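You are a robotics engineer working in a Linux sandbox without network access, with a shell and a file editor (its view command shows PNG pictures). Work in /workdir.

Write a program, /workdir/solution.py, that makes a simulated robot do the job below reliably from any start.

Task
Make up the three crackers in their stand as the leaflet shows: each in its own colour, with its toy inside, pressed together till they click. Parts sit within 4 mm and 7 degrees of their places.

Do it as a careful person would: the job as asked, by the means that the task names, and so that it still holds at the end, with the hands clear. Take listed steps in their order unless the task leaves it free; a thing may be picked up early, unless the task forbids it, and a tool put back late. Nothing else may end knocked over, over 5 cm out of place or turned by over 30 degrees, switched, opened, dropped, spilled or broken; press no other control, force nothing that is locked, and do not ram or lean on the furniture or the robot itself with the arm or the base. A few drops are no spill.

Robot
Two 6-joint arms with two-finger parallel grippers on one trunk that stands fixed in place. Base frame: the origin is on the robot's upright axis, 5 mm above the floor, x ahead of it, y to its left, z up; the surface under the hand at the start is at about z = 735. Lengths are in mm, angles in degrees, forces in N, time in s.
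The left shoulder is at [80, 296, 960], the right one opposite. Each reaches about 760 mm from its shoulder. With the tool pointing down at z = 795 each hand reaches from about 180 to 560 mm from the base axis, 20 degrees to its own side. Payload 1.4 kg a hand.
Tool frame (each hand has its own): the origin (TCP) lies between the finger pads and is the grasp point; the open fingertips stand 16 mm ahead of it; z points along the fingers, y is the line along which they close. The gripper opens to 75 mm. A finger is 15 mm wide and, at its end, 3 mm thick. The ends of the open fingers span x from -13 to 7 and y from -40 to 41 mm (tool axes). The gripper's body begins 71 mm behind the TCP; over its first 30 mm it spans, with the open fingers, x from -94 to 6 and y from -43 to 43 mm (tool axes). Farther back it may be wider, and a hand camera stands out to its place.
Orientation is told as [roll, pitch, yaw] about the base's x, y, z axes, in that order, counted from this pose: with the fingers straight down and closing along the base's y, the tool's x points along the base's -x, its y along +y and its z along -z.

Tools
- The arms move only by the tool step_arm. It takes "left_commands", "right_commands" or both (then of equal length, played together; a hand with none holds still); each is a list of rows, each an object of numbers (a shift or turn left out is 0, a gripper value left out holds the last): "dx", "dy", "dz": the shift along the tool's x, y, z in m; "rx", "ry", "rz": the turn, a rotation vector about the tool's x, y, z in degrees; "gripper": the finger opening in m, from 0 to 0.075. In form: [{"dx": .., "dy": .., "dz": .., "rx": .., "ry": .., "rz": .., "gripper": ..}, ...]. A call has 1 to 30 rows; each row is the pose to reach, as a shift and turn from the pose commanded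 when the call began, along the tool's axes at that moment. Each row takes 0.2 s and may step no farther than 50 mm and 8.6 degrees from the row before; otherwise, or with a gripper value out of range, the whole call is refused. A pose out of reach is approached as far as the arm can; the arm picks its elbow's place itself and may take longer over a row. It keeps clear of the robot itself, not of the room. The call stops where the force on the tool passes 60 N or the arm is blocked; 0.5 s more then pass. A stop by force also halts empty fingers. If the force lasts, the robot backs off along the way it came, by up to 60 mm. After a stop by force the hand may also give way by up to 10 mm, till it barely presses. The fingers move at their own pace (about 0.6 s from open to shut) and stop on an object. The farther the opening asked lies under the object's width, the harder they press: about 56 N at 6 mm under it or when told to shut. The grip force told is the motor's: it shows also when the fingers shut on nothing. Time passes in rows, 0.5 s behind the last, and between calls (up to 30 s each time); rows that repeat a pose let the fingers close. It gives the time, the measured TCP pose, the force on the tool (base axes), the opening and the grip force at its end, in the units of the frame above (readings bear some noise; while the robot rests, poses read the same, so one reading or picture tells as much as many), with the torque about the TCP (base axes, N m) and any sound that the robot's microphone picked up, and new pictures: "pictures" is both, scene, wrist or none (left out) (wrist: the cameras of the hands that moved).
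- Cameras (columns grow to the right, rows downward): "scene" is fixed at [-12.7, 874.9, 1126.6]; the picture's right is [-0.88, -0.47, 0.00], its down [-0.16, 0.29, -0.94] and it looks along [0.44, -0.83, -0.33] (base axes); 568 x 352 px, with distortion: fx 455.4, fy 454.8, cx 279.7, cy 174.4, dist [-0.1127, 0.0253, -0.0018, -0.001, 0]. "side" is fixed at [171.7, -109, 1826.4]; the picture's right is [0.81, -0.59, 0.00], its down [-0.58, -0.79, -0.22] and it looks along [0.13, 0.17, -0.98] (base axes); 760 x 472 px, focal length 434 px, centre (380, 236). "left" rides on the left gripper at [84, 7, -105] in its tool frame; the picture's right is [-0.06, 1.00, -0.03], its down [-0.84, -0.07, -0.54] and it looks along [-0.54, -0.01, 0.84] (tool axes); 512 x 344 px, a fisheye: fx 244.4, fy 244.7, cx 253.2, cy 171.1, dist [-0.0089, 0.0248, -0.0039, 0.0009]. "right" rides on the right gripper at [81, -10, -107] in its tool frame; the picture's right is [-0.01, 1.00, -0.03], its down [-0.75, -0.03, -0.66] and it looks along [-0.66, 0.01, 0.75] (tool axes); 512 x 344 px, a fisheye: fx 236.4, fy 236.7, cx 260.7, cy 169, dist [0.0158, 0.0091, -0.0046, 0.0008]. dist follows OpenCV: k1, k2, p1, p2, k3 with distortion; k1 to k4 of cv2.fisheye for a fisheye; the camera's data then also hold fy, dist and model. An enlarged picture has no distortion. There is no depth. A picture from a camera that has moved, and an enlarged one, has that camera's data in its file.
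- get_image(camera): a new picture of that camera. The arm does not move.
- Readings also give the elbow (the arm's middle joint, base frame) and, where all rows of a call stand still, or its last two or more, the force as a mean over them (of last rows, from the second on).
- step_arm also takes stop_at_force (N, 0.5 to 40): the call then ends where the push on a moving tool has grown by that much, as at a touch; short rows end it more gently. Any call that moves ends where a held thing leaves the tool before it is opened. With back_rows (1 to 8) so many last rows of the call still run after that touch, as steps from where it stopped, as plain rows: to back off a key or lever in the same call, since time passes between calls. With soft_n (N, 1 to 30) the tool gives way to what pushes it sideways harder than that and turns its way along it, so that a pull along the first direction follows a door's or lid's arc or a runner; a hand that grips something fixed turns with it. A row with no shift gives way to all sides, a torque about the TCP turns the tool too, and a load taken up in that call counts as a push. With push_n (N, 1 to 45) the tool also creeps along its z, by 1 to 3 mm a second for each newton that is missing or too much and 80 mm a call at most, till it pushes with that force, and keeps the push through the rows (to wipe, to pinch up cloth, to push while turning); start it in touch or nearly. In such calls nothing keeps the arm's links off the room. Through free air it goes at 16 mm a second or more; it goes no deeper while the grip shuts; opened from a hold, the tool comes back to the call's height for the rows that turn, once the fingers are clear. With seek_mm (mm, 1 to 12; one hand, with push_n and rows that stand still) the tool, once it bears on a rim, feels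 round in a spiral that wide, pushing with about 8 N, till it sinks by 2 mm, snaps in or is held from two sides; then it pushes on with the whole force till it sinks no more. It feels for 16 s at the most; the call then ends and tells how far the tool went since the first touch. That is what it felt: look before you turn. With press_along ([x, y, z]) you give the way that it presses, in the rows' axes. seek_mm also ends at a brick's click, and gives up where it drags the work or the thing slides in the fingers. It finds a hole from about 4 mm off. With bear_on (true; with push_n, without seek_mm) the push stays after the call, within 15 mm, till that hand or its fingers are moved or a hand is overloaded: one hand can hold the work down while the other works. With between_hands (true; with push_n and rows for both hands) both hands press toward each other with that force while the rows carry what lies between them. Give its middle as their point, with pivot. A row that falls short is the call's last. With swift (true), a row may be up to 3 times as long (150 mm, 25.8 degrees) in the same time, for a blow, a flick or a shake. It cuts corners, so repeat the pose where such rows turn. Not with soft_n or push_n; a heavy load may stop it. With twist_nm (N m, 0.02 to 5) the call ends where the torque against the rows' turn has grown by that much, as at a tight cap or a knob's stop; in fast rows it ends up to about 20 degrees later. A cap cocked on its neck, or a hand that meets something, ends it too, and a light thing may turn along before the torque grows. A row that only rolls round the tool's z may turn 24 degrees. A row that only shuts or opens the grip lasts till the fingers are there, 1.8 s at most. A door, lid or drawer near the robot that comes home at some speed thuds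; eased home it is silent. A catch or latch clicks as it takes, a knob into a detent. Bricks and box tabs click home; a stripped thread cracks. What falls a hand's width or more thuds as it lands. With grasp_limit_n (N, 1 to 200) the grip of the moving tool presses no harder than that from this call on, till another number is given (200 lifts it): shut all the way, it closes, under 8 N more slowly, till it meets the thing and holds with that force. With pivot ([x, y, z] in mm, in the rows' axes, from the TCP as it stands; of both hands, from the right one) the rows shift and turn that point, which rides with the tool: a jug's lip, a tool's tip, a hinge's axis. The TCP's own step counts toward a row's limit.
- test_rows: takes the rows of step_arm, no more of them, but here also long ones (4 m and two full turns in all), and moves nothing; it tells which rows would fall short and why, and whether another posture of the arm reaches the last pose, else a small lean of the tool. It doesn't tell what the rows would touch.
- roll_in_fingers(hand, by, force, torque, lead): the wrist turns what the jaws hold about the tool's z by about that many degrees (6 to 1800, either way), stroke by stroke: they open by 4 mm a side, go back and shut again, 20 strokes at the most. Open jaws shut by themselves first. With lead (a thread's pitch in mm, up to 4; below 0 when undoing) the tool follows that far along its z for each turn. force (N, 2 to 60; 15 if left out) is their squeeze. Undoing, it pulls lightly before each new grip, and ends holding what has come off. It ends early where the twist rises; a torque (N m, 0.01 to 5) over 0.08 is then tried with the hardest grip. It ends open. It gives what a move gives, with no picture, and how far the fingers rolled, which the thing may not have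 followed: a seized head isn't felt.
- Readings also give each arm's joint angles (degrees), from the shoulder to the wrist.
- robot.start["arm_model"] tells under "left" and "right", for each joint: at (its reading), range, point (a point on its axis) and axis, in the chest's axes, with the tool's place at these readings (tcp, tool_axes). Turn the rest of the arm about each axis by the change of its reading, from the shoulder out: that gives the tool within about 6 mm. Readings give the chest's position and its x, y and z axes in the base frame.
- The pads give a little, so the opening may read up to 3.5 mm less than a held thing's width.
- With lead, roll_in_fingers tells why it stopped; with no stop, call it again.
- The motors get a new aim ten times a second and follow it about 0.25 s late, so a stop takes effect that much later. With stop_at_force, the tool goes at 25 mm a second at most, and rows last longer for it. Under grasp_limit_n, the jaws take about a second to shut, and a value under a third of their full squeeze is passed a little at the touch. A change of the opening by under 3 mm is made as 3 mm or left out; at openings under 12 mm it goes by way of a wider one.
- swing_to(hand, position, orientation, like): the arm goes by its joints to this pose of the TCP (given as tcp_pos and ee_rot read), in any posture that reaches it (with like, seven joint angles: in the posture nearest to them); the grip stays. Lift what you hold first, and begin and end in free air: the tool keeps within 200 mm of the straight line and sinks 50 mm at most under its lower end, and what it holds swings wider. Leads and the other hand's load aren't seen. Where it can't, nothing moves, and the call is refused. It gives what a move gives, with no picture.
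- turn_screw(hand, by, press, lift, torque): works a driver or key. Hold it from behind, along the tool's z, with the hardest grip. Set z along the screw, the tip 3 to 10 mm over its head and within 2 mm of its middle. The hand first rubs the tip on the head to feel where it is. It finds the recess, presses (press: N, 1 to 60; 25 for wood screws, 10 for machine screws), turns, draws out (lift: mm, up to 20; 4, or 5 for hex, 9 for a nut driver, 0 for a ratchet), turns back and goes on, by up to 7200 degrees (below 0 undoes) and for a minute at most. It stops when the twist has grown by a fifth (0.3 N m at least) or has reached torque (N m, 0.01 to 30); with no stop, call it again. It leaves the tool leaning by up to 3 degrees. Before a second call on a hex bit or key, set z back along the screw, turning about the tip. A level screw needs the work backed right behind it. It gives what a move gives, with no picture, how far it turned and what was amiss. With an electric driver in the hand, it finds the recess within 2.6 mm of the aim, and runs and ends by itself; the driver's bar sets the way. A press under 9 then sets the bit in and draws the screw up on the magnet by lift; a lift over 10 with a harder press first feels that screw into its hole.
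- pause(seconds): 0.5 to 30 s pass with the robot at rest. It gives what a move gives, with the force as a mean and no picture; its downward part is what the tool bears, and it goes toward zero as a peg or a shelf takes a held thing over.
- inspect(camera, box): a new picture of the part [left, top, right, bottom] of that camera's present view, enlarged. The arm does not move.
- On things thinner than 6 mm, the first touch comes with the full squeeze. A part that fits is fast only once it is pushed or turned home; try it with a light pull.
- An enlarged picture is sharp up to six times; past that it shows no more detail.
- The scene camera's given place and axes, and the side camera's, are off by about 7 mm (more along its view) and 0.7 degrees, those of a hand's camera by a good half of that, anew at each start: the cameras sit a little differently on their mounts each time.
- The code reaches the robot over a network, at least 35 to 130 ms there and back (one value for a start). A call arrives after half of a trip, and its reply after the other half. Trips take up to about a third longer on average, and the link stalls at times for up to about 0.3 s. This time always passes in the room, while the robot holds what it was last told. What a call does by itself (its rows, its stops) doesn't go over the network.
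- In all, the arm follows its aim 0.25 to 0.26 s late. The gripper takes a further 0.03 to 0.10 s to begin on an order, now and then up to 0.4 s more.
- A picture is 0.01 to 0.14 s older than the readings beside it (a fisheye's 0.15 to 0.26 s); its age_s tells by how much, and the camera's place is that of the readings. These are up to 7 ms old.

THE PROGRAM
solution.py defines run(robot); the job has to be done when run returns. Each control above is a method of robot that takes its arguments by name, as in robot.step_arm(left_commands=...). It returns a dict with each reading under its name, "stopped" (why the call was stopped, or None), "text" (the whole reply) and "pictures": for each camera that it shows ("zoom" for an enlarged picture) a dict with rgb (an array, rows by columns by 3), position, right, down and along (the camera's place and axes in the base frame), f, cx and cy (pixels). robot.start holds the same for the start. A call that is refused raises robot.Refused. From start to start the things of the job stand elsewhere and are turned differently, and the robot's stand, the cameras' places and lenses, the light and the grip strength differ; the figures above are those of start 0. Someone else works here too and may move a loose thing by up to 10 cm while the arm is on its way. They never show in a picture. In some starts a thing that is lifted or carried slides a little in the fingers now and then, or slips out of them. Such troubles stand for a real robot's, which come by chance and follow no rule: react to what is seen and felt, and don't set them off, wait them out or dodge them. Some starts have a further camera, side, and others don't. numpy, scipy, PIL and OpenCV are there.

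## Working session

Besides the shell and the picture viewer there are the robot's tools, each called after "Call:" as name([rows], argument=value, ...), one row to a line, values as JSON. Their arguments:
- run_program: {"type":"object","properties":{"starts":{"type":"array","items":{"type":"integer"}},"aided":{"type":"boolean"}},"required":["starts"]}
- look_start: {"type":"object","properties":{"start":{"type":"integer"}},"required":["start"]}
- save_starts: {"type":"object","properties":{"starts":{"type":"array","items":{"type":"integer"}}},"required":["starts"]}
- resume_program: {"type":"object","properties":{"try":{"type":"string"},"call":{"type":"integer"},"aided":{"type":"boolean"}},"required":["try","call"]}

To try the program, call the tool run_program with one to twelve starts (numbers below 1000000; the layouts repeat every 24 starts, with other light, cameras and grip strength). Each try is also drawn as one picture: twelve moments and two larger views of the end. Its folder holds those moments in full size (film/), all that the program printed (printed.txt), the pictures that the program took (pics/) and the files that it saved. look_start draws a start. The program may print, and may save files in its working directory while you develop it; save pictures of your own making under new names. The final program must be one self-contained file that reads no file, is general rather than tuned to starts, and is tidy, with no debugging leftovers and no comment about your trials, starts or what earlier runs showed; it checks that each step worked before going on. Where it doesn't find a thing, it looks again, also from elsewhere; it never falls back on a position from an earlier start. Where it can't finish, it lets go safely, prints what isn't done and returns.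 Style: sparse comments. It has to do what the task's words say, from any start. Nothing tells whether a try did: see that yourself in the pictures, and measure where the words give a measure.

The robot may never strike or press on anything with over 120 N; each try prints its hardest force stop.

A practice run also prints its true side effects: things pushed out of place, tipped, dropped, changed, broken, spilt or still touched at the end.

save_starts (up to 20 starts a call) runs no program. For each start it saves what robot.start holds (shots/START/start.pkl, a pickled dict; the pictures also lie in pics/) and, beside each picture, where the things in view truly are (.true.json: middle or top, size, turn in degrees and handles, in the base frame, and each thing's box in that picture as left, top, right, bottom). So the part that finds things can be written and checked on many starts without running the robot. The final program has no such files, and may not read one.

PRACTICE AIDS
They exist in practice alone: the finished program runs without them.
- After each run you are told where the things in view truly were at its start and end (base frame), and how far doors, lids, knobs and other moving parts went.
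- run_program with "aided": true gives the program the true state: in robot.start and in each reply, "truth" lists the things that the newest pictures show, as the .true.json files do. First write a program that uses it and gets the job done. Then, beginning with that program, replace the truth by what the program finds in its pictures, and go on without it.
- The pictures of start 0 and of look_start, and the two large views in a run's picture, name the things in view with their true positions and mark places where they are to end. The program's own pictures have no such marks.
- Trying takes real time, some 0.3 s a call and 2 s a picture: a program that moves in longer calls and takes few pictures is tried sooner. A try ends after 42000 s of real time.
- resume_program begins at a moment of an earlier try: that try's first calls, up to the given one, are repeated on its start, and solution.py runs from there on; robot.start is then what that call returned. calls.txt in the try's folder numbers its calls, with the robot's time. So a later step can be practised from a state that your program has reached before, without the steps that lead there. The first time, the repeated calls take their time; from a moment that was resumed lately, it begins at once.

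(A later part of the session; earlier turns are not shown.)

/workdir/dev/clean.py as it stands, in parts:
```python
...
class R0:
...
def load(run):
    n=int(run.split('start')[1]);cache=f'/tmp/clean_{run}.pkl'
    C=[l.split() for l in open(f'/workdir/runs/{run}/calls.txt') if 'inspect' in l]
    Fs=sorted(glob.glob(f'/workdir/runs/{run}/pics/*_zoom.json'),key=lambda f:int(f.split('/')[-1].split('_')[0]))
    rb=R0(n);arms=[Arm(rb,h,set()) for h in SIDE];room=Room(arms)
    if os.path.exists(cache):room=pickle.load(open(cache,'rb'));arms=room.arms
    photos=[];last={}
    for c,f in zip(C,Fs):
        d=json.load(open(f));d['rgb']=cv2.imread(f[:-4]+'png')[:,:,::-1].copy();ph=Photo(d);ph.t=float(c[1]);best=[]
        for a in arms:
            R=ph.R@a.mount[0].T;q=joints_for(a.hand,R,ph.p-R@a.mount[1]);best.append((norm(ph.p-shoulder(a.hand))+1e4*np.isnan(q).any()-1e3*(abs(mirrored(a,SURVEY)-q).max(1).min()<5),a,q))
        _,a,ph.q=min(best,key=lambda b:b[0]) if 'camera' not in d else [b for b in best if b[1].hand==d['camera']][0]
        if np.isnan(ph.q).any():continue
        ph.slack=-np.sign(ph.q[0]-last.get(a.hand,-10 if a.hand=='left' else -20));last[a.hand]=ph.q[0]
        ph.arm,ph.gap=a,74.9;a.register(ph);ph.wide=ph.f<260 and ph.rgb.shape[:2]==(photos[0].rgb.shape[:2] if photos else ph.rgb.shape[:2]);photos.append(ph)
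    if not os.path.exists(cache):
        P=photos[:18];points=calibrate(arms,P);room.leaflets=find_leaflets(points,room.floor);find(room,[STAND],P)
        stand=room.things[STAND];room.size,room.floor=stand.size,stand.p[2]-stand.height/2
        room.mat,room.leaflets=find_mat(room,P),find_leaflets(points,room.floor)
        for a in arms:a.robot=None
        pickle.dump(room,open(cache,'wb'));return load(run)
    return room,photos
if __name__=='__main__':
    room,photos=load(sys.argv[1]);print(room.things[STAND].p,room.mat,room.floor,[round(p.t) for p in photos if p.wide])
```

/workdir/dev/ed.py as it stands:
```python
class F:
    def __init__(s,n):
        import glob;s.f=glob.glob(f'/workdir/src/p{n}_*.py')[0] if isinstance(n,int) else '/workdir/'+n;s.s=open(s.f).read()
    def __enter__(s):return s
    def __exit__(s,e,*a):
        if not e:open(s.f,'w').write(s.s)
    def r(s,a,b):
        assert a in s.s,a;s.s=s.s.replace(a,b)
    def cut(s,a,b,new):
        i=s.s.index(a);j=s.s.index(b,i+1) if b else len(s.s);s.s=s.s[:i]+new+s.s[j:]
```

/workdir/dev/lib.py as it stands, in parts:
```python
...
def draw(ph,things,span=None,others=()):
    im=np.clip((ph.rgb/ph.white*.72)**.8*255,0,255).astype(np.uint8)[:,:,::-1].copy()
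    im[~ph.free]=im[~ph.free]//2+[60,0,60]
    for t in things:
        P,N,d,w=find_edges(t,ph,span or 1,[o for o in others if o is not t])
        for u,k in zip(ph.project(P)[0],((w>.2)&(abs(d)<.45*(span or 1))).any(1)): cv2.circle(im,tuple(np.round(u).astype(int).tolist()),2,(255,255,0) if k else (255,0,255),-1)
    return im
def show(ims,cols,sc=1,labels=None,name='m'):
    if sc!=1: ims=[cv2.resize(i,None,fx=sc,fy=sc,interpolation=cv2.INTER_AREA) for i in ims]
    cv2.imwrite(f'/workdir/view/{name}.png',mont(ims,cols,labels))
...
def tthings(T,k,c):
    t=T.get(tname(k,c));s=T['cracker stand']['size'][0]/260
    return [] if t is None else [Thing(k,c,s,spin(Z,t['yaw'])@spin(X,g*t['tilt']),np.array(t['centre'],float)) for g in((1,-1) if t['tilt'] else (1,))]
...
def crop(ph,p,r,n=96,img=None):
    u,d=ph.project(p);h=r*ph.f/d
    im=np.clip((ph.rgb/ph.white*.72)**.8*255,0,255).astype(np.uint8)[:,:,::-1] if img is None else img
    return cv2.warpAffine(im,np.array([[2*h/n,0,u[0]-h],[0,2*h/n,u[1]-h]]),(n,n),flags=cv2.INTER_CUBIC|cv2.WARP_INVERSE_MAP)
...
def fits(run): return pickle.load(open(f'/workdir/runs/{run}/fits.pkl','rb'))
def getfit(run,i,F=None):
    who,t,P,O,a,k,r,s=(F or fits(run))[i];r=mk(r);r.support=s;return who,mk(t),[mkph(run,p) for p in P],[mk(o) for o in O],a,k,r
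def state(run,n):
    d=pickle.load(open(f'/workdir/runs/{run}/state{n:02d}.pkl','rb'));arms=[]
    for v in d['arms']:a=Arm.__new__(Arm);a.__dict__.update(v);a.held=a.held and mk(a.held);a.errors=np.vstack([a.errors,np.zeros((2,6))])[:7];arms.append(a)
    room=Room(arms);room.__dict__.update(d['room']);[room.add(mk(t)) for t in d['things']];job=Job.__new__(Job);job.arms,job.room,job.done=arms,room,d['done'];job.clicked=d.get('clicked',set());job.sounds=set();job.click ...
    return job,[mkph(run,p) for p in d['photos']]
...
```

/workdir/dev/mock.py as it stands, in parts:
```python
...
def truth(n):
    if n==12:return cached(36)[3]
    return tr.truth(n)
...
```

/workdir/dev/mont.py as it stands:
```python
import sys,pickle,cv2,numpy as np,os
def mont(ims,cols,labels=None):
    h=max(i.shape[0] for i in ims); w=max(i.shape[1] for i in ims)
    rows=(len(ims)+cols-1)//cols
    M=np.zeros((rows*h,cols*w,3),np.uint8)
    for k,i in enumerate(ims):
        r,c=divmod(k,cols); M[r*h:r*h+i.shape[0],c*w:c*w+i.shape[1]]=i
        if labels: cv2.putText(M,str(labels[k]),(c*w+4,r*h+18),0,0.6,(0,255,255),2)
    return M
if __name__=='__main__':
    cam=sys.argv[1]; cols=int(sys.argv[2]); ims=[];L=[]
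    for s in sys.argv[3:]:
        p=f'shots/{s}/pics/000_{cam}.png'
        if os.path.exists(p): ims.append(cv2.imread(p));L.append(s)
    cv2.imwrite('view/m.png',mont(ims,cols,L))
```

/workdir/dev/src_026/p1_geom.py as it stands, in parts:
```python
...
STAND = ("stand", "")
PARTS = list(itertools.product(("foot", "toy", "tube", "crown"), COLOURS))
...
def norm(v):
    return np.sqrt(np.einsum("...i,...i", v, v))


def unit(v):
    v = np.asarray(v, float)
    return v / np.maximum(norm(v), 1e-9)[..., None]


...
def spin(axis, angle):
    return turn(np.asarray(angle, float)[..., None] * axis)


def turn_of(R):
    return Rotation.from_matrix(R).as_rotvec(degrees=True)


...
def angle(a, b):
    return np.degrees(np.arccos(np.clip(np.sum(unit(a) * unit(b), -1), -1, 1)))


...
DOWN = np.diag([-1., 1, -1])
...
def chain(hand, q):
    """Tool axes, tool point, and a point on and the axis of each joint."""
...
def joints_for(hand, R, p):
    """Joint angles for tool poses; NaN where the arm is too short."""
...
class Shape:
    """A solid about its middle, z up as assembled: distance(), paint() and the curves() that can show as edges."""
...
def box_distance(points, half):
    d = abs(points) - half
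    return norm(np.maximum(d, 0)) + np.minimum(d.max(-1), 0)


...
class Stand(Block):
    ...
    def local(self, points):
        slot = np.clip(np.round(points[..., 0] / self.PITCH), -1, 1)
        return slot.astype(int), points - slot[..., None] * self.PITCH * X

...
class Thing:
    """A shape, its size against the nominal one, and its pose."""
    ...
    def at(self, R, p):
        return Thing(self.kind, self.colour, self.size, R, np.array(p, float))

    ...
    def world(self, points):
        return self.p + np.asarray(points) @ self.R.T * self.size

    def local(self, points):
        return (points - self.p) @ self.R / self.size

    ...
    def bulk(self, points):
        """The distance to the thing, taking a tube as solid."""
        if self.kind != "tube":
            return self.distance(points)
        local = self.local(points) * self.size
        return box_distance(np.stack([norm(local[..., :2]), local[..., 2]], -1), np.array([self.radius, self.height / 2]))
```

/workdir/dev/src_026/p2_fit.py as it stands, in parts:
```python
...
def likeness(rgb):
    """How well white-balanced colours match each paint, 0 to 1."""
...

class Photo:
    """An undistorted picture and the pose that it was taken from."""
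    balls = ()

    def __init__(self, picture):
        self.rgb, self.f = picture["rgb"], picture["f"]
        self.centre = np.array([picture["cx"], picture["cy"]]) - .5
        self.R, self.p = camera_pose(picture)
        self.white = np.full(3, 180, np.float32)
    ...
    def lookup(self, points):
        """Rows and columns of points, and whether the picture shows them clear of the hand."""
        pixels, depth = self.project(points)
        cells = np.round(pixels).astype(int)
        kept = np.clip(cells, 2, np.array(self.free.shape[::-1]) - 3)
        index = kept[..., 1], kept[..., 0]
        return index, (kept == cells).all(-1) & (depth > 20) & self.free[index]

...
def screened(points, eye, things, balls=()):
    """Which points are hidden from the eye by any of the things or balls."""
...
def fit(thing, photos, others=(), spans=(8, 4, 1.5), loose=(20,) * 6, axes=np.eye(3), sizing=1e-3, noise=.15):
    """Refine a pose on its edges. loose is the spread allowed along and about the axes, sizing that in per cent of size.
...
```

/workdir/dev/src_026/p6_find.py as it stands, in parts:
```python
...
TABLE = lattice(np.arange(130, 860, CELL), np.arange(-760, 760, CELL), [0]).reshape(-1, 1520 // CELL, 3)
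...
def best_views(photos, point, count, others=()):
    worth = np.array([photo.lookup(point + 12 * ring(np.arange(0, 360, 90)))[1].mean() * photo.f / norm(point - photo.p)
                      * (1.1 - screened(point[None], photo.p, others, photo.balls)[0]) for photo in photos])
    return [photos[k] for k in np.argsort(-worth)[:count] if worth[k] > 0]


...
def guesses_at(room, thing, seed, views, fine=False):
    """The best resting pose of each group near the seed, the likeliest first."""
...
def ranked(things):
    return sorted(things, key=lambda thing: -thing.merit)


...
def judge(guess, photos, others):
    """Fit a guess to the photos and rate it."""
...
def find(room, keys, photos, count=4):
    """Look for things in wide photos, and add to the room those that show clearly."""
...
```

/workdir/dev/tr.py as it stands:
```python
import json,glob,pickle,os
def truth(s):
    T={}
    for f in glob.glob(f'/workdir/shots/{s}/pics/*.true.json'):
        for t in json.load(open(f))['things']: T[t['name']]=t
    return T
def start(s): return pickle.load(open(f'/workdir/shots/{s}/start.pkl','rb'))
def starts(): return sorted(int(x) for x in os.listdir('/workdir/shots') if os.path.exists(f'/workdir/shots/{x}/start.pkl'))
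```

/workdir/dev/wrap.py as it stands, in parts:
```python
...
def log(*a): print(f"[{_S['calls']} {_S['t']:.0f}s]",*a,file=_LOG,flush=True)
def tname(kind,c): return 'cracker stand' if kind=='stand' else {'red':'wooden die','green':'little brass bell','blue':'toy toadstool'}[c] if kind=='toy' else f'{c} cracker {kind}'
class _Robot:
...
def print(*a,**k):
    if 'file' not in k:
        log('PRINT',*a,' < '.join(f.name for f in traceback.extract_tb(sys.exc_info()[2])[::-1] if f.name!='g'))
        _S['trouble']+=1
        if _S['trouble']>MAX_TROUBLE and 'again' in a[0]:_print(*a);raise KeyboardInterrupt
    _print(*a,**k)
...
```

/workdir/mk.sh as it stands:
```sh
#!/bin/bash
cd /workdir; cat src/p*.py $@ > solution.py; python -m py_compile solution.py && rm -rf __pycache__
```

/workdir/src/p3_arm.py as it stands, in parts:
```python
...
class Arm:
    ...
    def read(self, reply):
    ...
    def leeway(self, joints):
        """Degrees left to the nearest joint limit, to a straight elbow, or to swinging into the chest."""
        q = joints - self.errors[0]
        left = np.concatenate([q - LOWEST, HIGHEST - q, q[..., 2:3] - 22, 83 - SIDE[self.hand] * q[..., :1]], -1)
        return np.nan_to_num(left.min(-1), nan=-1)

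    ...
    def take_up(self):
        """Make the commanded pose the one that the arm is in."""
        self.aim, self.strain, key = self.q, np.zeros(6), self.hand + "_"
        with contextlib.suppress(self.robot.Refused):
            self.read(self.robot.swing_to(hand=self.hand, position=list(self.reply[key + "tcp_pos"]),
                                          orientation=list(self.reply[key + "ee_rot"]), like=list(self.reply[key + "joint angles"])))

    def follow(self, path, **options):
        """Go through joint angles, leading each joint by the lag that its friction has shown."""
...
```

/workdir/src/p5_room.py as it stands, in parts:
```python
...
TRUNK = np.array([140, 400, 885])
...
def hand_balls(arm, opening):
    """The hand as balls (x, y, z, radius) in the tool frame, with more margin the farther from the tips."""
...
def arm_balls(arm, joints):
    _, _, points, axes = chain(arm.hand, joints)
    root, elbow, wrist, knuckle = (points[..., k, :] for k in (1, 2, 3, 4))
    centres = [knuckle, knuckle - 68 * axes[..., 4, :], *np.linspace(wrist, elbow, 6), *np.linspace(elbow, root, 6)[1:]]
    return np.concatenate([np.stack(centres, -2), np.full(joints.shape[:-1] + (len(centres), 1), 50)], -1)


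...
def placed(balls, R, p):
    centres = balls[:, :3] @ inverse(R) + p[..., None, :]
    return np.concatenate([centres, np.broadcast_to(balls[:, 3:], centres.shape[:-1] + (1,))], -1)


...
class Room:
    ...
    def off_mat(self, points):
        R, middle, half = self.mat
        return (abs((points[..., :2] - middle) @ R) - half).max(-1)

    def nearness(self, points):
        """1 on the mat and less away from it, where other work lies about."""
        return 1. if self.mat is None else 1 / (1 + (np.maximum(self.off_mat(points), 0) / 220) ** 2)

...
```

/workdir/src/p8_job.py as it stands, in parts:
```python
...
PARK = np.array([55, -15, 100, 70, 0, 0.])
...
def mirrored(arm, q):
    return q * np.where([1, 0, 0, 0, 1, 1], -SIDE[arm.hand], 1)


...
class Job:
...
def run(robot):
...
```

```bash
cd /workdir/dev && cat > t220.py <<'E'
from clean import *
room,photos=load('027_start220')
P=photos[:18];print([a.white for a in room.arms])
def parts(thing,photos):
    points,paints,sq=thing.shape.aspects;out={}
    for ph in photos:
        w=sq[(Shape.BEARINGS@unit(thing.local(ph.p))).argmax()];k=np.flatnonzero(w);idx,sh=ph.lookup(thing.world(points[k]))
        v=ph.paints[idx+(paints[k],)]/255
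        for q in np.unique(paints[k]):
            m=(paints[k]==q)&sh;o=out.setdefault(int(q),[0,0,[]]);o[0]+=(v*w[k])[m].sum();o[1]+=w[k][m].sum();o[2]+=list((ph.rgb[idx]/ph.white)[m])
    return {q:(round(a/b,2),np.median(c,0)) for q,(a,b,c) in out.items() if b}
ims=[]
for c,sd in (('green',[505,-440,767]),('blue',[585,-325,767]),('red',[454,-218,776])):
    t=Thing('crown',c,room.size);sd=np.array(sd,float);V=best_views(P,sd,5)
    for g in guesses_at(room,t,sd,V)[:2]:
        j=judge(g,P,[]);print(c,g.p,round(angle(g.axis,Z)),'m%.2f near %.2f'%(g.merit,room.nearness(sd)),'->',j.p,'s%.2f m%.2f'%(j.support,j.merit))
    j=judge(guesses_at(room,t,sd,V)[0],P,[]);print(parts(j,V));ims+=[crop(v,j.p,55,240,draw(v,[j],3)) for v in V]
show(ims,5)
E
python t220.py; grep -n "IVORY" ../src/p1_geom.py | head -3
```

```text
[array([248.23, 232.55, 213.22], dtype=float32), array([258.12, 256.51, 244.37], dtype=float32)]
green [ 497.09 -447.91  765.62] 90 m0.14 near 0.74 -> [ 497.89 -443.34  768.85] s0.33 m0.06
green [ 489.19 -447.91  779.16] 130 m0.11 near 0.74 -> [ 496.55 -445.8   756.86] s0.13 m0.02
{1: (np.float64(0.34), array([0.42, 0.56, 0.46], dtype=float32)), 3: (np.float64(0.0), array([0.95, 0.94, 0.73], dtype=float32)), 4: (np.float64(0.39), array([0.75, 0.68, 0.6 ], dtype=float32))}
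blue [ 561.28 -325.    765.62] 90 m0.29 near 0.99 -> [ 559.56 -323.96  767.21] s0.33 m0.11
blue [ 553.37 -325.    779.16] 130 m0.24 near 0.99 -> [ 549.06 -327.99  786.04] s0.12 m0.02
{2: (np.float64(0.6), array([0.31, 0.41, 0.57], dtype=float32)), 3: (np.float64(0.26), array([0.67, 0.58, 0.44], dtype=float32)), 4: (np.float64(0.09), array([0.84, 0.83, 0.78], dtype=float32))}
red [ 454.   -218.    774.62] 90 m0.44 near 1.00 -> [ 454.16 -219.12  775.69] s0.70 m0.32
red [ 454.   -225.91  788.16] 130 m0.31 near 1.00 -> [ 454.28 -219.13  775.68] s0.68 m0.32
{0: (np.float64(0.84), array([0.63, 0.25, 0.23], dtype=float32)), 3: (np.float64(0.2), array([0.84, 0.74, 0.49], dtype=float32)), 4: (np.float64(0.38), array([0.88, 0.82, 0.69], dtype=float32))}
271:        super().__init__((20.8,) * 3, 2, IVORY)
279:        return np.where(norm(points[:, None] - self.pips).min(1) < self.PIP, DARK, IVORY)
331:RED, GREEN, BLUE, GOLD, WOOD, SHADED, BRASS, ORANGE, CARD, IVORY, DARK, AIR = range(12)
```

View /workdir/view/m.png

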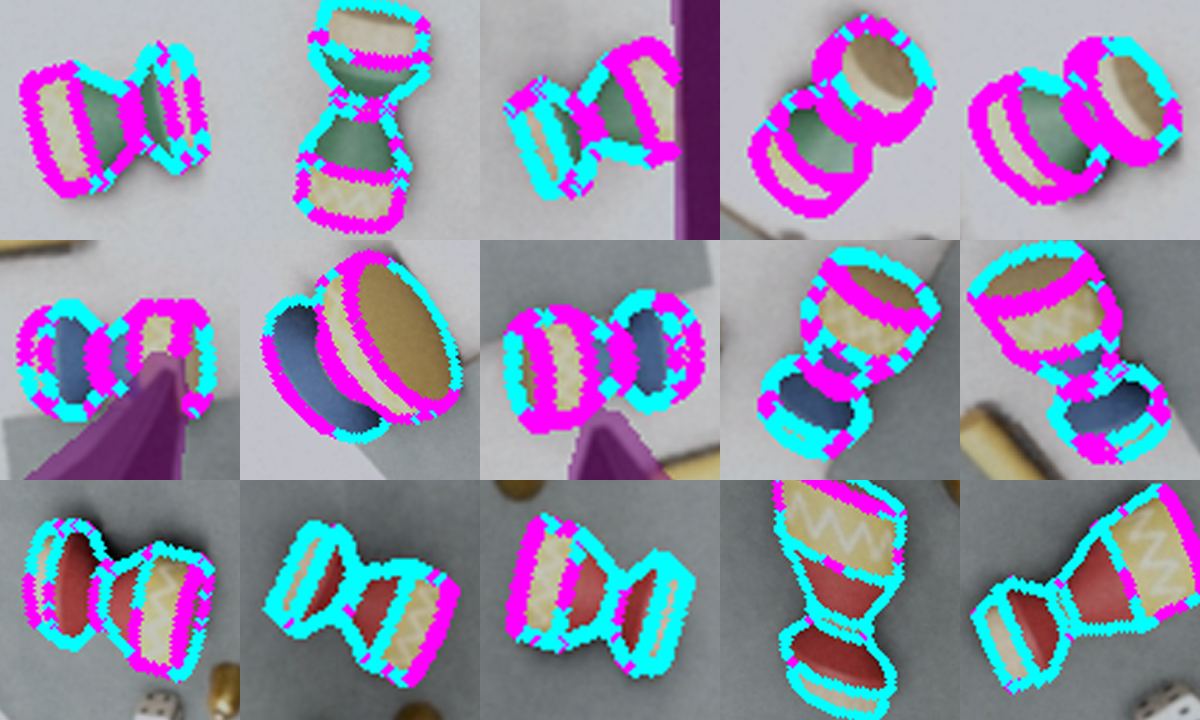

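Call:
save_starts(starts=[212,213,214,215,216,217,218,221])

```text
shots/212: start.pkl, pics/000_scene.true.json, pics/000_right.true.json, pics/000_left.true.json, pics/000_side.true.json
shots/213: start.pkl, pics/000_scene.true.json, pics/000_right.true.json, pics/000_left.true.json, pics/000_side.true.json
shots/214: start.pkl, pics/000_scene.true.json, pics/000_right.true.json, pics/000_left.true.json, pics/000_side.true.json
shots/215: start.pkl, pics/000_scene.true.json, pics/000_right.true.json, pics/000_left.true.json, pics/000_side.true.json
shots/216: start.pkl, pics/000_scene.true.json, pics/000_right.true.json, pics/000_left.true.json, pics/000_side.true.json
shots/217: start.pkl, pics/000_scene.true.json, pics/000_right.true.json, pics/000_left.true.json, pics/000_side.true.json
shots/218: start.pkl, pics/000_scene.true.json, pics/000_right.true.json, pics/000_left.true.json, pics/000_side.true.json
shots/221: start.pkl, pics/000_scene.true.json, pics/000_right.true.json, pics/000_left.true.json, pics/000_side.true.json
```

```bash
cd /workdir/dev && cat > bench.py <<'E'
"""first-survey photo sets with the things' poses, cached in /tmp/b_RUN.pkl"""
from clean import *
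import re
def runs():
    return sorted(r for r in os.listdir('/workdir/runs') if r[:3] in('020','024','026','027') or r[:3]>'028' and os.path.exists(f'/workdir/runs/{r}/state02.pkl'))
def get(run):
    f=f'/tmp/b_{run}.pkl'
    if os.path.exists(f):return pickle.load(open(f,'rb'))
    if os.path.exists(f'/workdir/runs/{run}/state02.pkl'):
        job,P=state(run,1);room=job.room;T=state(run,2)[0].room.things
    else:
        room,P=load(run);P=P[:18];tt=tr.truth(int(run.split('start')[1]));T={STAND:room.things[STAND]};d=room.things[STAND].p-tt['cracker stand']['centre']
        for k in PARTS:
            c=[judge(t.at(t.R,t.p+d),P,[]) for t in tthings(tt,*k)]
            if c:T[k]=ranked(c)[0]
    for p in P:p.__dict__.pop('paints',None);p.__dict__.pop('arm',None)
    pickle.dump((room,P,T),open(f,'wb'));return room,P,T
if __name__=='__main__':
    for r in runs()[int(sys.argv[1])::2]:
        try:print(r,len(get(r)[2]),end='; ',flush=True)
        except Exception as e:print(r,repr(e)[:50],end='; ')
E
(python bench.py 0 & python bench.py 1; wait); sed -n 325,375p ../src/p1_geom.py
```

```text
020_start53 13; 020_start57 13; 020_start61 13; 020_start62 12; 020_start63 13; 020_start64 13; 020_start65 13; 020_start66 FileNotFoundError(2, 'No such file or directory'); 020_start68 13; 020_start67 13; 020_start70 13; 020_start69 13; 024_start66 13; 024_start53 13; 024_start73 12; 024_start72 13; 024_start75 13; 024_start74 13; 024_start78 13; 024_start77 13; 024_start80 13; 024_start79 13; 026_start66 13; 024_start81 13; 026_start75 13; 026_start72 13; 026_start82 13; 026_start77 13; 026_start85 13; 026_start83 13; 026_start86 12; 026_start87 13; 026_start88 13; 026_start89 13; 027_start211 13; 027_start210 13; 027_start213 13; 027_start212 13; 027_start215 13; 027_start214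 13; 027_start217 13; 027_start216 13; 027_start219 13; 027_start218 13; 027_start220 13; 027_start221 13;         labels = lattice([-self.PITCH, 0, self.PITCH], [self.LABEL_Y], [0])[:, None] + lattice([-12, 0, 12], [-3, 3], [0])
        top = lattice(np.linspace(-.97, .97, count // 8), np.linspace(-.92, .92, 4), [0]) * self.half
        points = np.vstack([top, *labels]) + Z * self.half
        return points, np.tile(Z, (len(points), 1))


RED, GREEN, BLUE, GOLD, WOOD, SHADED, BRASS, ORANGE, CARD, IVORY, DARK, AIR = range(12)
BOLD = RED, GREEN, BLUE, BRASS, ORANGE


@functools.cache
def shape_of(kind, colour):
    if kind == "stand":
        return Stand()
    c = COLOURS.index(colour)
    if kind == "foot":
        return Turned([(0, 0, c), (21.1, 0, c), (22.5, 1.2, c), (22.5, 19.6, c), (10.5, 37, SHADED), (11.7, 39.1, SHADED),
                       (10.4, 41.3, c), (22.4, 51.1, c), (22.4, 56.2, c), (20.2, 56.2, WOOD), (20.2, 63, WOOD),
                       (18.7, 66, WOOD), (0, 66)])
    if kind == "crown":
        return Turned([(0, 0, WOOD), (18.7, 0, WOOD), (20.2, 3, WOOD), (20.2, 9.8, c), (22.4, 9.8, c), (22.4, 14.9, c),
                       (10.4, 24.7, SHADED), (11.7, 26.9, SHADED), (10.5, 29, c), (22.5, 46.4, GOLD), (22.5, 64.6, c),
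                       (21.1, 66, GOLD), (0, 66)])
    if kind == "tube":
        return Turned([(20.4, 0, CARD), (22.5, 0, c), (22.5, 70.8, GOLD), (22.5, 85, CARD), (20.4, 85, SHADED), (20.4, 0)])
    if TOYS[colour] == "die":
        return Die()
    if TOYS[colour] == "bell":
        return Turned([(0, 0, BRASS), (12.4, 0, BRASS), (11.6, 1.7, BRASS), (9.7, 6.7, BRASS), (9, 15.7, BRASS),
                       (6.3, 20.3, BRASS), (2.4, 21.8, BRASS), (3.5, 25.8, BRASS), (0, 28)])
    return Turned([(0, 0, IVORY), (9, 0, IVORY), (9.5, 3.6, IVORY), (7.1, 13.4, ORANGE), (12.5, 14, ORANGE),
                   (12.5, 17.7, ORANGE), (9.1, 23.9, ORANGE), (0, 27.5)])


class Thing:
    """A shape, its size against the nominal one, and its pose."""

    def __init__(self, kind, colour="", size=1., R=None, p=None):
        self.kind, self.colour, self.shape, self.size, self.R, self.p = kind, colour, shape_of(kind, colour), size, R, p
        self.key, self.support, self.merit = (kind, colour), 0., 0.

    def __str__(self):
        return TOYS[self.colour] if self.kind == "toy" else f"{self.colour} {self.kind}".strip()

    def at(self, R, p):
        return Thing(self.kind, self.colour, self.size, R, np.array(p, float))

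    @property
    def axis(self):
        return self.R[:, 2]
```

```bash
cd /workdir/dev && cat > cstat.py <<'E'
from bench import *
D={}
for r in runs():
    if not os.path.exists(f'/tmp/b_{r}.pkl'):continue
    room,P,T=get(r);S=D[r]={}
    for t in T.values():
        if t.kind=='toy' and str(t)=='die':continue
        points,paints,sq=t.shape.aspects;O=[o for o in T.values() if o is not t]
        for ph in best_views(P,t.p,5,O):
            w=sq[(Shape.BEARINGS@unit(t.local(ph.p))).argmax()];k=np.flatnonzero(w>.6);W=t.world(points[k]);idx,sh=ph.lookup(W);sh&=~screened(W,ph.p,O)
            g=cv2.morphologyEx(ph.rgb,cv2.MORPH_GRADIENT,np.ones((3,3)))[idx].max(1)<30
            for q in np.unique(paints[k]):S.setdefault(int(q)+20*(t.kind=='stand'),[]).append((ph.rgb[idx]/ph.white)[(paints[k]==q)&sh&g])
    pts=TABLE[::4,::4].reshape(-1,3)+Z*room.floor;pts=pts[(pts[:,0]>200)&(pts[:,0]<700)&(abs(pts[:,1])<600)]
    for ph in P[::1]:
        idx,sh=ph.lookup(pts);sh&=np.min([t.bulk(pts) for t in T.values()],0)>45
        S.setdefault(30,[]).append((ph.rgb[idx]/ph.white)[sh&(room.off_mat(pts)<-10)]);S.setdefault(31,[]).append((ph.rgb[idx]/ph.white)[sh&(room.off_mat(pts)>15)&(pts[:,0]<330)])
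    D[r]={q:np.vstack(v) for q,v in S.items()}
pickle.dump(D,open('/tmp/cstat.pkl','wb'))
E
python cstat.py; cat > cplot.py <<'E'
from lib import *
D=pickle.load(open('/tmp/cstat.pkl','rb'));ims=[]
def hsv(c):return cv2.cvtColor(np.float32(c)[:,None],cv2.COLOR_RGB2HSV)[:,0].T
def plot(x,y,c,xr,yr,title):
    im=np.zeros((210,256,3),np.uint8);u=((x-xr[0])/(xr[1]-xr[0])*255).astype(int).clip(0,255);v=(209-(y-yr[0])/(yr[1]-yr[0])*209).astype(int).clip(0,209)
    for g in np.arange(.2,1.3,.2):im[:,int(g/1.25*255)]=50
    for g in np.linspace(0,1,6):im[int(g*209)]=50
    im[v,u]=c;cv2.putText(im,title,(2,12),0,.4,(255,255,255));return im
for q,n,h0 in((1,'green',140),(2,'blue',218),(3,'gold',41),(4,'wood',35),(24,'standwood',35),(6,'brass',40),(30,'mat',140),(31,'table',41)):
    c=np.vstack([d[q] for d in D.values() if q in d]);c=c[np.random.permutation(len(c))[:9000]];h,s,v=hsv(c);m=likeness(c)[:,{24:4,30:1,31:3}.get(q,q)];col=np.c_[255*m,255*m,255-155*m]
    ims+=[plot(v,s,col,(0,1.25),(0,1),n+' sat %.2f'%m.mean())]
    if q not in(2,):ims+=[plot(v,h,col,(0,1.25),(h0-50,h0+50),n+' hue')]
show(ims,5)
E
python cplot.py
```

```text
(no output)
```

View /workdir/view/m.png

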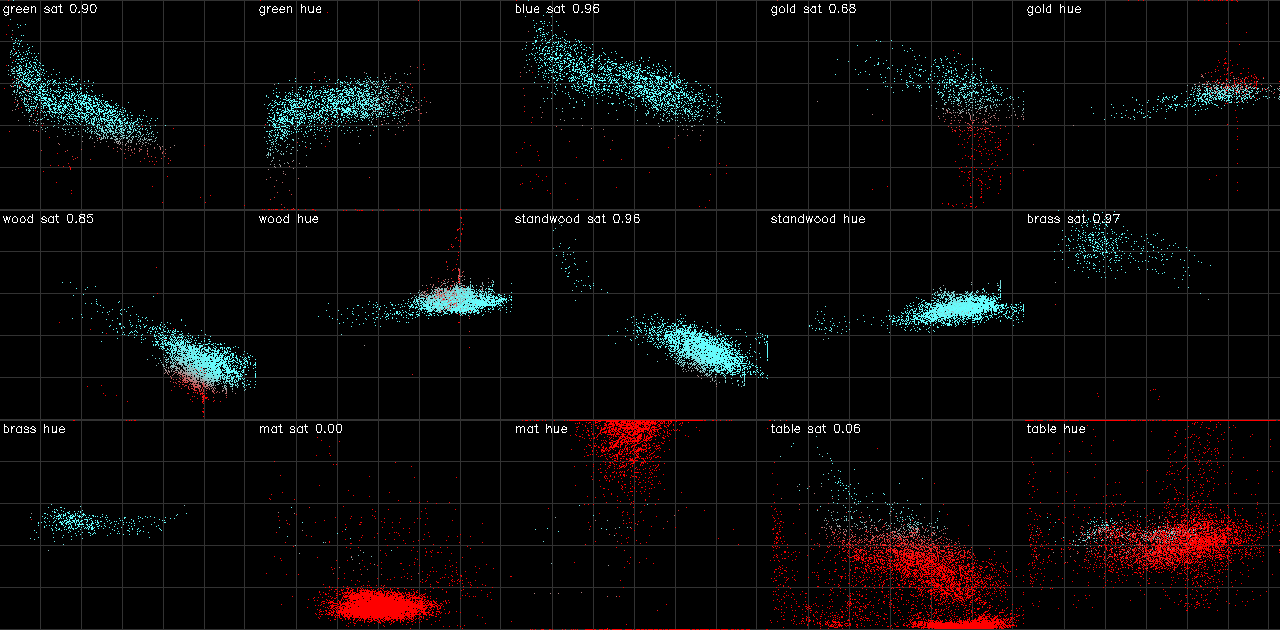

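```bash
cd /workdir/dev && cp -r ../src src_027b && cat > /tmp/e.py <<'E'
from ed import F
with F(2) as f:
    f.cut("# hue and its spread","\n\ndef step_up",'''# hue and its spread, least and most saturation, and how much that fades in bright light
PAINTS = np.array([(357, 12, .35, 1, .3), (140, 25, .28, 1, .9), (218, 14, .35, 1, .3), (41, 11, .42, 1, .9), (35, 12, .2, .7, .6),
                   (30, 16, .22, .9, .6), (40, 12, .5, 1, 0), (21, 8, .5, 1, 0), (32, 16, .18, .9, .5)])
''')
    f.r("centre, spread, least, most = PAINTS","centre, spread, least, most, fading = PAINTS")
    f.r("glare = np.clip((value - .9) * 3, 0, 1)","glare = np.clip((value - .4) * 1.8, 0, 1.1)")
    f.r("12 * glare * (saturation < .3)","8 * glare ** 4 * (saturation < .3)")
    f.r("(1 + glare * (least < .25))","(1 + glare * fading)")
E
PYTHONPATH=. python /tmp/e.py; cat > old.py <<'E'
import lib,re
src=open('/workdir/dev/src_027b/p2_fit.py').read();G=dict(vars(lib));exec(src[:src.index('class Photo')],G);OLD=G['likeness'];NEW=lib.likeness
def use(f,P=()):
    lib.likeness=f
    for p in P:p.__dict__.pop('paints',None)
E
cat > b1.py <<'E'
from bench import *
from old import *
out=[]
for r in runs()[int(sys.argv[1])::2]:
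    if not os.path.exists(f'/tmp/b_{r}.pkl'):continue
    room,P,T=get(r);res=[]
    for f in OLD,NEW:
        use(f,P);res.append([judge(t,P,[o for o in T.values() if o is not t]) for t in T.values()])
    out+=[(r,str(a),a.kind,a.support,b.support,a.merit,b.merit,norm(a.p-b.p),b.size-a.size) for a,b in zip(*res)]
pickle.dump(out,open(f'/tmp/b1_{sys.argv[1]}.pkl','wb'))
E
time (python b1.py 0 & python b1.py 1; wait); cat > b1s.py <<'E'
import pickle,numpy as np
np.set_printoptions(precision=2,suppress=True)
O=sum((pickle.load(open(f'/tmp/b1_{i}.pkl','rb')) for i in(0,1)),[])
for k in('stand','foot','tube','crown','die','bell','toadstool'):
    A=np.array([o[3:] for o in O if k in o[1]]);print(k,'mean',A.mean(0)[:5],'p5',np.percentile(A,5,0)[:4],'min',A.min(0)[:4],'dmax %.1f'%A[:,4].max(),'size %.4f'%A[:,5].mean())
print([(o[0],o[1],np.array(o[3:8])) for o in O if o[2]!='toy' and min(o[5:7])<.2])
E
python b1s.py
```

```text
stand mean [0.86 0.87 0.57 0.62 0.04] p5 [0.77 0.81 0.47 0.53] min [0.75 0.78 0.42 0.52] dmax 0.3 size -0.0001
foot mean [0.67 0.68 0.52 0.56 0.07] p5 [0.52 0.52 0.33 0.37] min [0.45 0.45 0.29 0.31] dmax 1.2 size 0.0000
tube mean [0.72 0.73 0.55 0.63 0.1 ] p5 [0.54 0.57 0.32 0.42] min [0.43 0.46 0.21 0.32] dmax 0.8 size 0.0000
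crown mean [0.63 0.68 0.36 0.54 0.22] p5 [0.45 0.52 0.16 0.34] min [0.13 0.15 0.03 0.03] dmax 4.7 size 0.0000
die mean [0.84 0.84 0.63 0.63 0.  ] p5 [0.74 0.74 0.4  0.4 ] min [0.62 0.62 0.38 0.38] dmax 0.0 size 0.0000
bell mean [0.9  0.9  0.64 0.64 0.  ] p5 [0.78 0.78 0.48 0.48] min [0.76 0.76 0.45 0.45] dmax 0.0 size 0.0000
toadstool mean [0.84 0.84 0.44 0.44 0.  ] p5 [0.75 0.75 0.27 0.27] min [0.48 0.48 0.18 0.18] dmax 0.0 size 0.0000
[('024_start74', 'blue crown', array([0.46, 0.56, 0.15, 0.37, 0.18])), ('027_start210', 'blue crown', array([0.29, 0.29, 0.07, 0.1 , 4.66])), ('027_start218', 'red crown', array([0.14, 0.15, 0.03, 0.03, 0.76])), ('027_start220', 'green crown', array([0.33, 0.57, 0.06, 0.26, 0.34])), ('027_start220', 'blue crown', array([0.34, 0.44, 0.11, 0.24, 0.41])), ('020_start62', 'blue crown', array([0.45, 0.53, 0.18, 0.34, 0.63])), ('020_start70', 'blue crown', array([0.47, 0.56, 0.2 , 0.37, 0.03])), ('026_start87', 'green crown', array([0.53, 0.67, 0.16, 0.4 , 0.1 ])), ('026_start87', 'blue crown', array([0.46, 0.57, 0.17, 0.36, 0.28])), ('027_start213', 'blue crown', array([0.46, 0.54, 0.18, 0.32, 0.2 ])), ('027_start215', 'green crown', array([0.57, 0.69, 0.2 , 0.48, 0.02])), ('027_start219', 'green crown', array([0.13, 0.15, 0.03, 0.05, 3.24])), ('027_start221', 'blue crown', array([0.41, 0.51, 0.16, 0.35, 0.12]))]
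real	4m29.706s
user	8m23.961s
sys	0m12.712s
```

```bash
cd /workdir/dev && cat > b2.py <<'E'
from bench import *
from old import *
for r in runs()[int(sys.argv[1])::2]:
    if not os.path.exists(f'/tmp/b_{r}.pkl') or r[:3]=='020':continue
    room,P,T=get(r);use(NEW,P);room.things={STAND:T[STAND]};K=[k for k in PARTS if k[0]!='toy'];find(room,K,P,4)
    bad=[(k,k in room.things and (room.things[k].p-T[k].p,round(angle(room.things[k].axis,T[k].axis)),round(room.things[k].merit,2))) for k in K if k in T and(k not in room.things or norm(room.things[k].p-T[k].p)>4 or angle(room.things[k].axis,T[k].axis)>15)]
    print(r,'%.2f'%min(t.merit for t in room.things.values() if t.kind!='stand'),bad or '',end='; ',flush=True)
E
time (python b2.py 0 > /tmp/b2_0.txt & python b2.py 1 > /tmp/b2_1.txt; wait); cat /tmp/b2_?.txt
```

```text
Still running in the background as job /tmp/bash_jobs.1000/859cce00981a (pid 11944).
```

```bash
cat /tmp/b2_?.txt; cd /workdir/dev; cat > b3.py <<'E'
from lib import *
from old import *
import collections
out=collections.defaultdict(list);rng=np.random.default_rng(1)
for r in sorted(x for x in os.listdir('/workdir/runs') if x[:3]=='026')[int(sys.argv[1])::2]:
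    if not os.path.exists(f'/workdir/runs/{r}/fits.pkl'):continue
    F=fits(r)
    for i in rng.permutation(len(F))[:90]:
        who,t,P,O,a,k,r0=getfit(r,i,F);res=[]
        for f in OLD,NEW:use(f,P);res.append(fit(t,P,O,*a,**k))
        a_,b=res;ray=unit(t.p-P[0].p);d=b.p-a_.p;out[who,t.kind].append((a_.support,b.support,norm(d-ray*(d@ray)),d@ray,int(r[9:]),i))
pickle.dump(dict(out),open(f'/tmp/b3_{sys.argv[1]}.pkl','wb'))
E
time (python b3.py 0 & python b3.py 1; wait); python - <<'E'
import pickle,numpy as np
np.set_printoptions(precision=2,suppress=True)
A,B=(pickle.load(open(f'/tmp/b3_{i}.pkl','rb')) for i in(0,1))
for k in sorted(set(A)|set(B)):
    v=np.array(A.get(k,[])+B.get(k,[]));print(k,len(v),v.mean(0)[:4],'p5',np.percentile(v[:,:2],5,0),v[v[:,2]>.9].round(2).tolist())
E
```

```text
024_start53 0.47 ; 024_start72 0.45 ; 024_start74 0.34 ; 024_start77 0.46 ; 024_start79 0.40 ; 024_start81 0.45 ; 026_start72 0.47 ; 026_start77 0.44 ; 026_start83 0.44 ; 026_start86 0.33 ; 026_start88 0.42 ; 027_start210 0.35 [(('crown', 'blue'), (array([-0.52, -4.85,  1.35]), 139, np.float64(0.51)))]; 027_start212 0.31 ; 027_start214 0.44 ; 027_start216 0.34 ; 027_start218 0.42 [(('crown', 'red'), (array([4.5 , 1.85, 3.87]), 80, np.float64(0.64)))]; 027_start220 0.23 ; 024_start66 0.35 ; 024_start73 0.35 ; 024_start75 0.39 ; 024_start78 0.50 ; 024_start80 0.40 ; 026_start66 0.34 ; 026_start75 0.39 ; 026_start82 0.45 ; 026_start85 0.43 ; 026_start87 0.35 ; 026_start89 0.39 ; 027_start211 0.49 ; 027_start213 0.32 ; 027_start215 0.47 ; 027_start217 0.41 ; 027_start219 0.38 [(('crown', 'green'), (array([ 3.45,  2.47, 18.72]), 48, np.float64(0.53)))]; 027_start221 0.34 ; ('feel', 'crown') 30 [0.83 0.85 0.06 0.01] p5 [0.74 0.73] [[0.61, 0.73, 0.91, 2.59, 85.0, 429.0]]
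('feel', 'foot') 37 [ 0.89  0.89  0.02 -0.04] p5 [0.78 0.77] []
('feel', 'toy') 44 [0.97 0.97 0.   0.  ] p5 [0.91 0.91] []
('feel', 'tube') 55 [ 0.81  0.82  0.02 -0.01] p5 [0.68 0.68] []
('judge', 'crown') 28 [ 0.29  0.31  2.88 -0.3 ] p5 [0.12 0.15] [[0.13, 0.15, 3.98, -2.44, 85.0, 38.0], [0.14, 0.17, 5.38, -8.01, 85.0, 19.0], [0.2, 0.16, 2.11, 1.19, 85.0, 32.0], [0.16, 0.18, 8.24, 0.3, 85.0, 20.0], [0.18, 0.2, 1.46, -0.89, 85.0, 33.0], [0.12, 0.15, 2.11, 6.04, 85.0, 31.0], [0.27, 0.74, 8.03, 6.64, 85.0, 27.0], [0.18, 0.21, 2.89, -2.01, 85.0, 16.0], [0.15, 0.15, 4.45, 0.33, 85.0, 18.0], [0.15, 0.16, 3.2, 0.68, 85.0, 21.0], [0.12, 0.16, 11.97, 7.35, 87.0, 42.0], [0.28, 0.28, 4.08, 1.37, 87.0, 31.0], [0.28, 0.21, 3.68, -12.94, 89.0, 37.0], [0.18, 0.17, 3.74, 2.86, 89.0, 36.0], [0.17, 0.18, 2.0, 5.11, 77.0, 20.0], [0.21, 0.22, 1.04, -0.78, 77.0, 37.0], [0.12, 0.15, 2.0, 3.49, 77.0, 35.0], [0.17, 0.19, 5.45, -15.49, 77.0, 15.0], [0.21, 0.2, 2.53, 0.35, 77.0, 12.0]]
('judge', 'toy') 25 [0.85 0.85 0.   0.  ] p5 [0.45 0.45] []
('judge', 'tube') 3 [0.39 0.41 7.23 0.19] p5 [0.1  0.12] [[0.23, 0.25, 21.2, 0.45, 86.0, 4.0]]
('locate', 'crown') 99 [ 0.8   0.82  0.02 -0.05] p5 [0.67 0.73] []
('locate', 'foot') 254 [ 0.85  0.85  0.02 -0.06] p5 [0.44 0.46] [[0.27, 0.3, 2.41, -8.45, 75.0, 184.0]]
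('locate', 'stand') 92 [0.88 0.88 0.01 0.  ] p5 [0.76 0.76] []
('locate', 'toy') 119 [ 0.87  0.87  0.   -0.  ] p5 [0.54 0.54] []
('locate', 'tube') 204 [ 0.86  0.86  0.01 -0.01] p5 [0.69 0.69] []
real	1m40.001s
user	2m58.285s
sys	0m0.668s
```

```bash
cd /workdir && grep -rh "REFUSED\|STOPPED\|TEXT" runs/0[12]*/log.txt | sed 's/^[^]]*\]//; s/[-0-9.]\+/#/g' | sort | uniq -c | sort -rn | cut -c1-330 | head -14; cat > dev/x_trunk.py <<'E'

def run(robot):
    import pickle
    job=Job(robot);arm=job.arms[1];room=job.room;room.floor=742;rng=np.random.default_rng(0);out=[]
    for a in job.arms:a.take_up()
    job.arms[0].follow(PARK);arm.follow(mirrored(arm,np.array([0,10,90,70,0,0.])))
    while len(out)<400:
        R=spin(Z,rng.uniform(0,360))@spin(X,rng.uniform(0,50))@spin(Z,rng.uniform(0,360))@DOWN;p=np.array([rng.uniform(150,230),rng.uniform(-480,50),rng.uniform(760,790)])
        q=joints_for('right',R,p);q1=joints_for('right',R,p+[100,0,30])
        if min(arm.leeway(q),arm.leeway(q1))<5:continue
        B=np.vstack([placed(hand_balls(arm,75),R,p),arm_balls(arm,q)[:8]])
        if not -12<(box_distance(B[:,:3],TRUNK)-B[:,3]).min()<45:continue
        Rs,ps=chain('right',np.vstack([np.linspace(arm.aim,q1,4)[1:],q]))[:2];R0,p0=chain('right',arm.aim)[:2]
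        rows=[dict(zip(("dx","dy","dz","rx","ry","rz"),r)) for r in np.c_[(ps-p0)@R0/1000,turn_of(R0.T@Rs)].tolist()]
        try:t=robot.test_rows(right_commands=rows)['text']
        except robot.Refused as e:t='REF '+str(e)
        out.append((R,p,q,B,t))
    pickle.dump(out,open('trunk.pkl','wb'))
E
./mk.sh dev/x_trunk.py
```

```text
     76  TEXT right joints allow a turn about the tool's z of: [#, #]
     76  TEXT left joints allow a turn about the tool's z of: [#, #]
     19  STOPPED stopped in row # (left hand): the arm was blocked (hand on something outside); the commanded pose is now the measured one
     12  TEXT stops so far: #
     12  TEXT stopped in row # (left hand): the arm was blocked (hand on something outside); the commanded pose is now the measured one
      9  STOPPED stopped in row # (right hand): the held thing left the tool; the commanded pose is now the measured one
      8  TEXT stopped in row # (right hand): the held thing left the tool; the commanded pose is now the measured one
      8  STOPPED stopped in row # (left hand): the held thing left the tool; the commanded pose is now the measured one
      7  TEXT right hand out of reach, approached as far as the arm can: row # (row #: the arm would meet the robot's body; short by # mm and # degrees)
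      5  TEXT stopped in row # (left hand): the held thing left the tool; the commanded pose is now the measured one
      2  TEXT left hand out of reach, approached as far as the arm can: row # (row #: the arm would meet the robot's body; short by # mm and # degrees)
      2  STOPPED stopped in row # (right hand): the arm was blocked; the commanded pose is now the measured one
      1  TEXT left hand out of reach, approached as far as the arm can: row # (row #: joint # at its end (# is at the shoulder); short by # mm and # degrees)
      1  STOPPED stopped in row # (left hand): the arm was blocked; the commanded pose is now the measured one
```

Call:
run_program(starts=[211], aided=true)

```text
start 211: the program ran to its end; ended at 38 s after 404 calls; force stops 0; side effects: none; picture: runs/031_start211/film.png
truly, at the start (base frame, mm): cracker stand middle [437.0, -70.0, 769.0], turned -103.0 degrees; red cracker foot middle [407.0, 177.0, 793.0], turned 159.0 degrees; wooden die middle [298.0, -266.0, 769.0], turned -56.0 degrees; green cracker foot middle [467.0, 98.0, 793.0], turned -77.0 degrees; little brass bell middle [432.0, -263.0, 773.0], turned 176.0 degrees; blue cracker foot middle [283.0, 56.0, 793.0], turned 89.0 degrees; toy toadstool middle [294.0, -393.0, 772.0], turned 141.0 degrees; red cracker tube middle [536.0, 253.0, 781.0], turned 72.0 degrees; red cracker crown middle [377.0, -235.0, 782.0], turned -72.0 degrees; green cracker tube middle [289.0, 312.0, 781.0], turned -23.0 degrees; green cracker crown middle [219.0, -259.0, 782.0], turned 5.0 degrees; blue cracker tube middle [264.0, -52.0, 781.0], turned -67.0 degrees; blue cracker crown middle [323.0, -328.0, 782.0], turned -178.0 degrees; cracker board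 middle [363.0, -31.0, 754.0], turned -101.0 degrees; cracker leaflet middle [675.0, -131.0, 882.0], turned -96.0 degrees
truly, at the end (base frame, mm): cracker stand middle [437.0, -70.0, 769.0], turned -103.0 degrees; red cracker foot middle [407.0, 177.0, 793.0], turned 159.0 degrees; wooden die middle [298.0, -266.0, 769.0], turned -56.0 degrees; green cracker foot middle [467.0, 98.0, 793.0], turned -77.0 degrees; little brass bell middle [432.0, -263.0, 773.0], turned 176.0 degrees; blue cracker foot middle [283.0, 56.0, 793.0], turned 89.0 degrees; toy toadstool middle [294.0, -393.0, 772.0], turned 141.0 degrees; red cracker tube middle [536.0, 253.0, 781.0], turned 72.0 degrees; red cracker crown middle [377.0, -235.0, 782.0], turned -72.0 degrees; green cracker tube middle [289.0, 312.0, 781.0], turned -23.0 degrees; green cracker crown middle [219.0, -259.0, 782.0], turned 5.0 degrees; blue cracker tube middle [264.0, -52.0, 781.0], turned -67.0 degrees; blue cracker crown middle [323.0, -328.0, 782.0], turned -178.0 degrees; brass candle cup middle [392.0, -580.0, 774.0], turned -100.0 degrees; cracker board middle [363.0, -31.0, 754.0], turned -101.0 degrees; cracker leaflet middle [675.0, -131.0, 882.0], turned -96.0 degrees
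```

```bash
cd /workdir/dev && cat > t_trunk.py <<'E'
from lib import *
import collections
O=pickle.load(open('../runs/031_start211/trunk.pkl','rb'))
for k,v in collections.Counter(re.sub(r'[-\d.]+','#',o[4])[:220] for o in O).most_common(5):print(v,k)
g=np.array([box_distance(o[3][:,:3],TRUNK)-o[3][:,3] for o in O]);bad=np.array(['body' in o[4] for o in O]);n=g.shape[1]
grp=dict(finger=slice(0,n-39),body=slice(n-39,n-15),cam=slice(n-15,n-8),arm=slice(n-8,n))
G=np.array([g[:,s].min(1) for s in grp.values()]).T
for i,k in enumerate(grp):
    m=G.argmin(1)==i;print(k,m.sum(),'bad',np.sort(G[m&bad,i]).round()[-14:],'ok',np.sort(G[m&~bad,i]).round()[:14])
E
python t_trunk.py
```

```text
165 every row is in reach
127 right hand would fall short: row # (row #: the arm would meet the robot's body; short by # mm and # degrees; no clear posture reaches the last pose from here; it does with the tool turned by [#, #, #] degrees about the b
108 right hand would fall short: row # (row #: the arm would meet the robot's body; short by # mm and # degrees; no clear posture reaches the last pose from here)
finger 122 bad [14. 14. 15. 15. 18. 19. 22. 22. 24. 25. 26. 27. 27. 28.] ok [ 1. 14. 21. 21. 22. 22. 23. 23. 24. 26. 26. 26. 26. 26.]
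body 128 bad [21. 21. 21. 21. 21. 22. 22. 23. 23. 24. 24. 25. 28. 37.] ok [19. 22. 23. 25. 25. 26. 27. 27. 27. 30. 31. 33. 35. 35.]
cam 149 bad [ 3.  3.  5.  5.  6.  6.  6.  7.  9.  9. 11. 11. 20. 25.] ok [-11. -11. -11. -10.  -9.  -9.  -9.  -8.  -8.  -7.  -7.  -7.  -7.  -7.]
arm 1 bad [-0.] ok []
```

```bash
cd /workdir/dev && cat ty.py; python ty.py 026 | cut -c1-420
```

```text
import sys,glob,re,numpy as np
for f in sorted(g for a in sys.argv[1:] for g in glob.glob(f'/workdir/runs/{a}*/log.txt')):
    o=[];last={};L=open(f).read().split('\n')
    for i,l in enumerate(L):
        if m:=re.search(r'== (\w)\w+ (\w)\w* (\w\w)',l):act=''.join(m.groups())
        if m:=re.search(r'TOY (\w)\w+ \[(.*)\]',l):
            v=np.array(m[2].split(),float)
            if m[1] in last and np.hypot(*v[:2])>2.1:
                nx=next(x for x in L[i:] if 'TOY' not in x and 'fit#' not in x and 'SOUND' not in x);o.append(f'{act}:{nx.split()[2]}:{m[1]}{np.hypot(*v[:2]):.1f}')
            last[m[1]]=v
    print(f[14:25],*o)
026_start66 Trtu:final:r2.2
026_start72
026_start75
026_start77
026_start82
026_start83
026_start85
026_start86
026_start87
026_start88
026_start89
```

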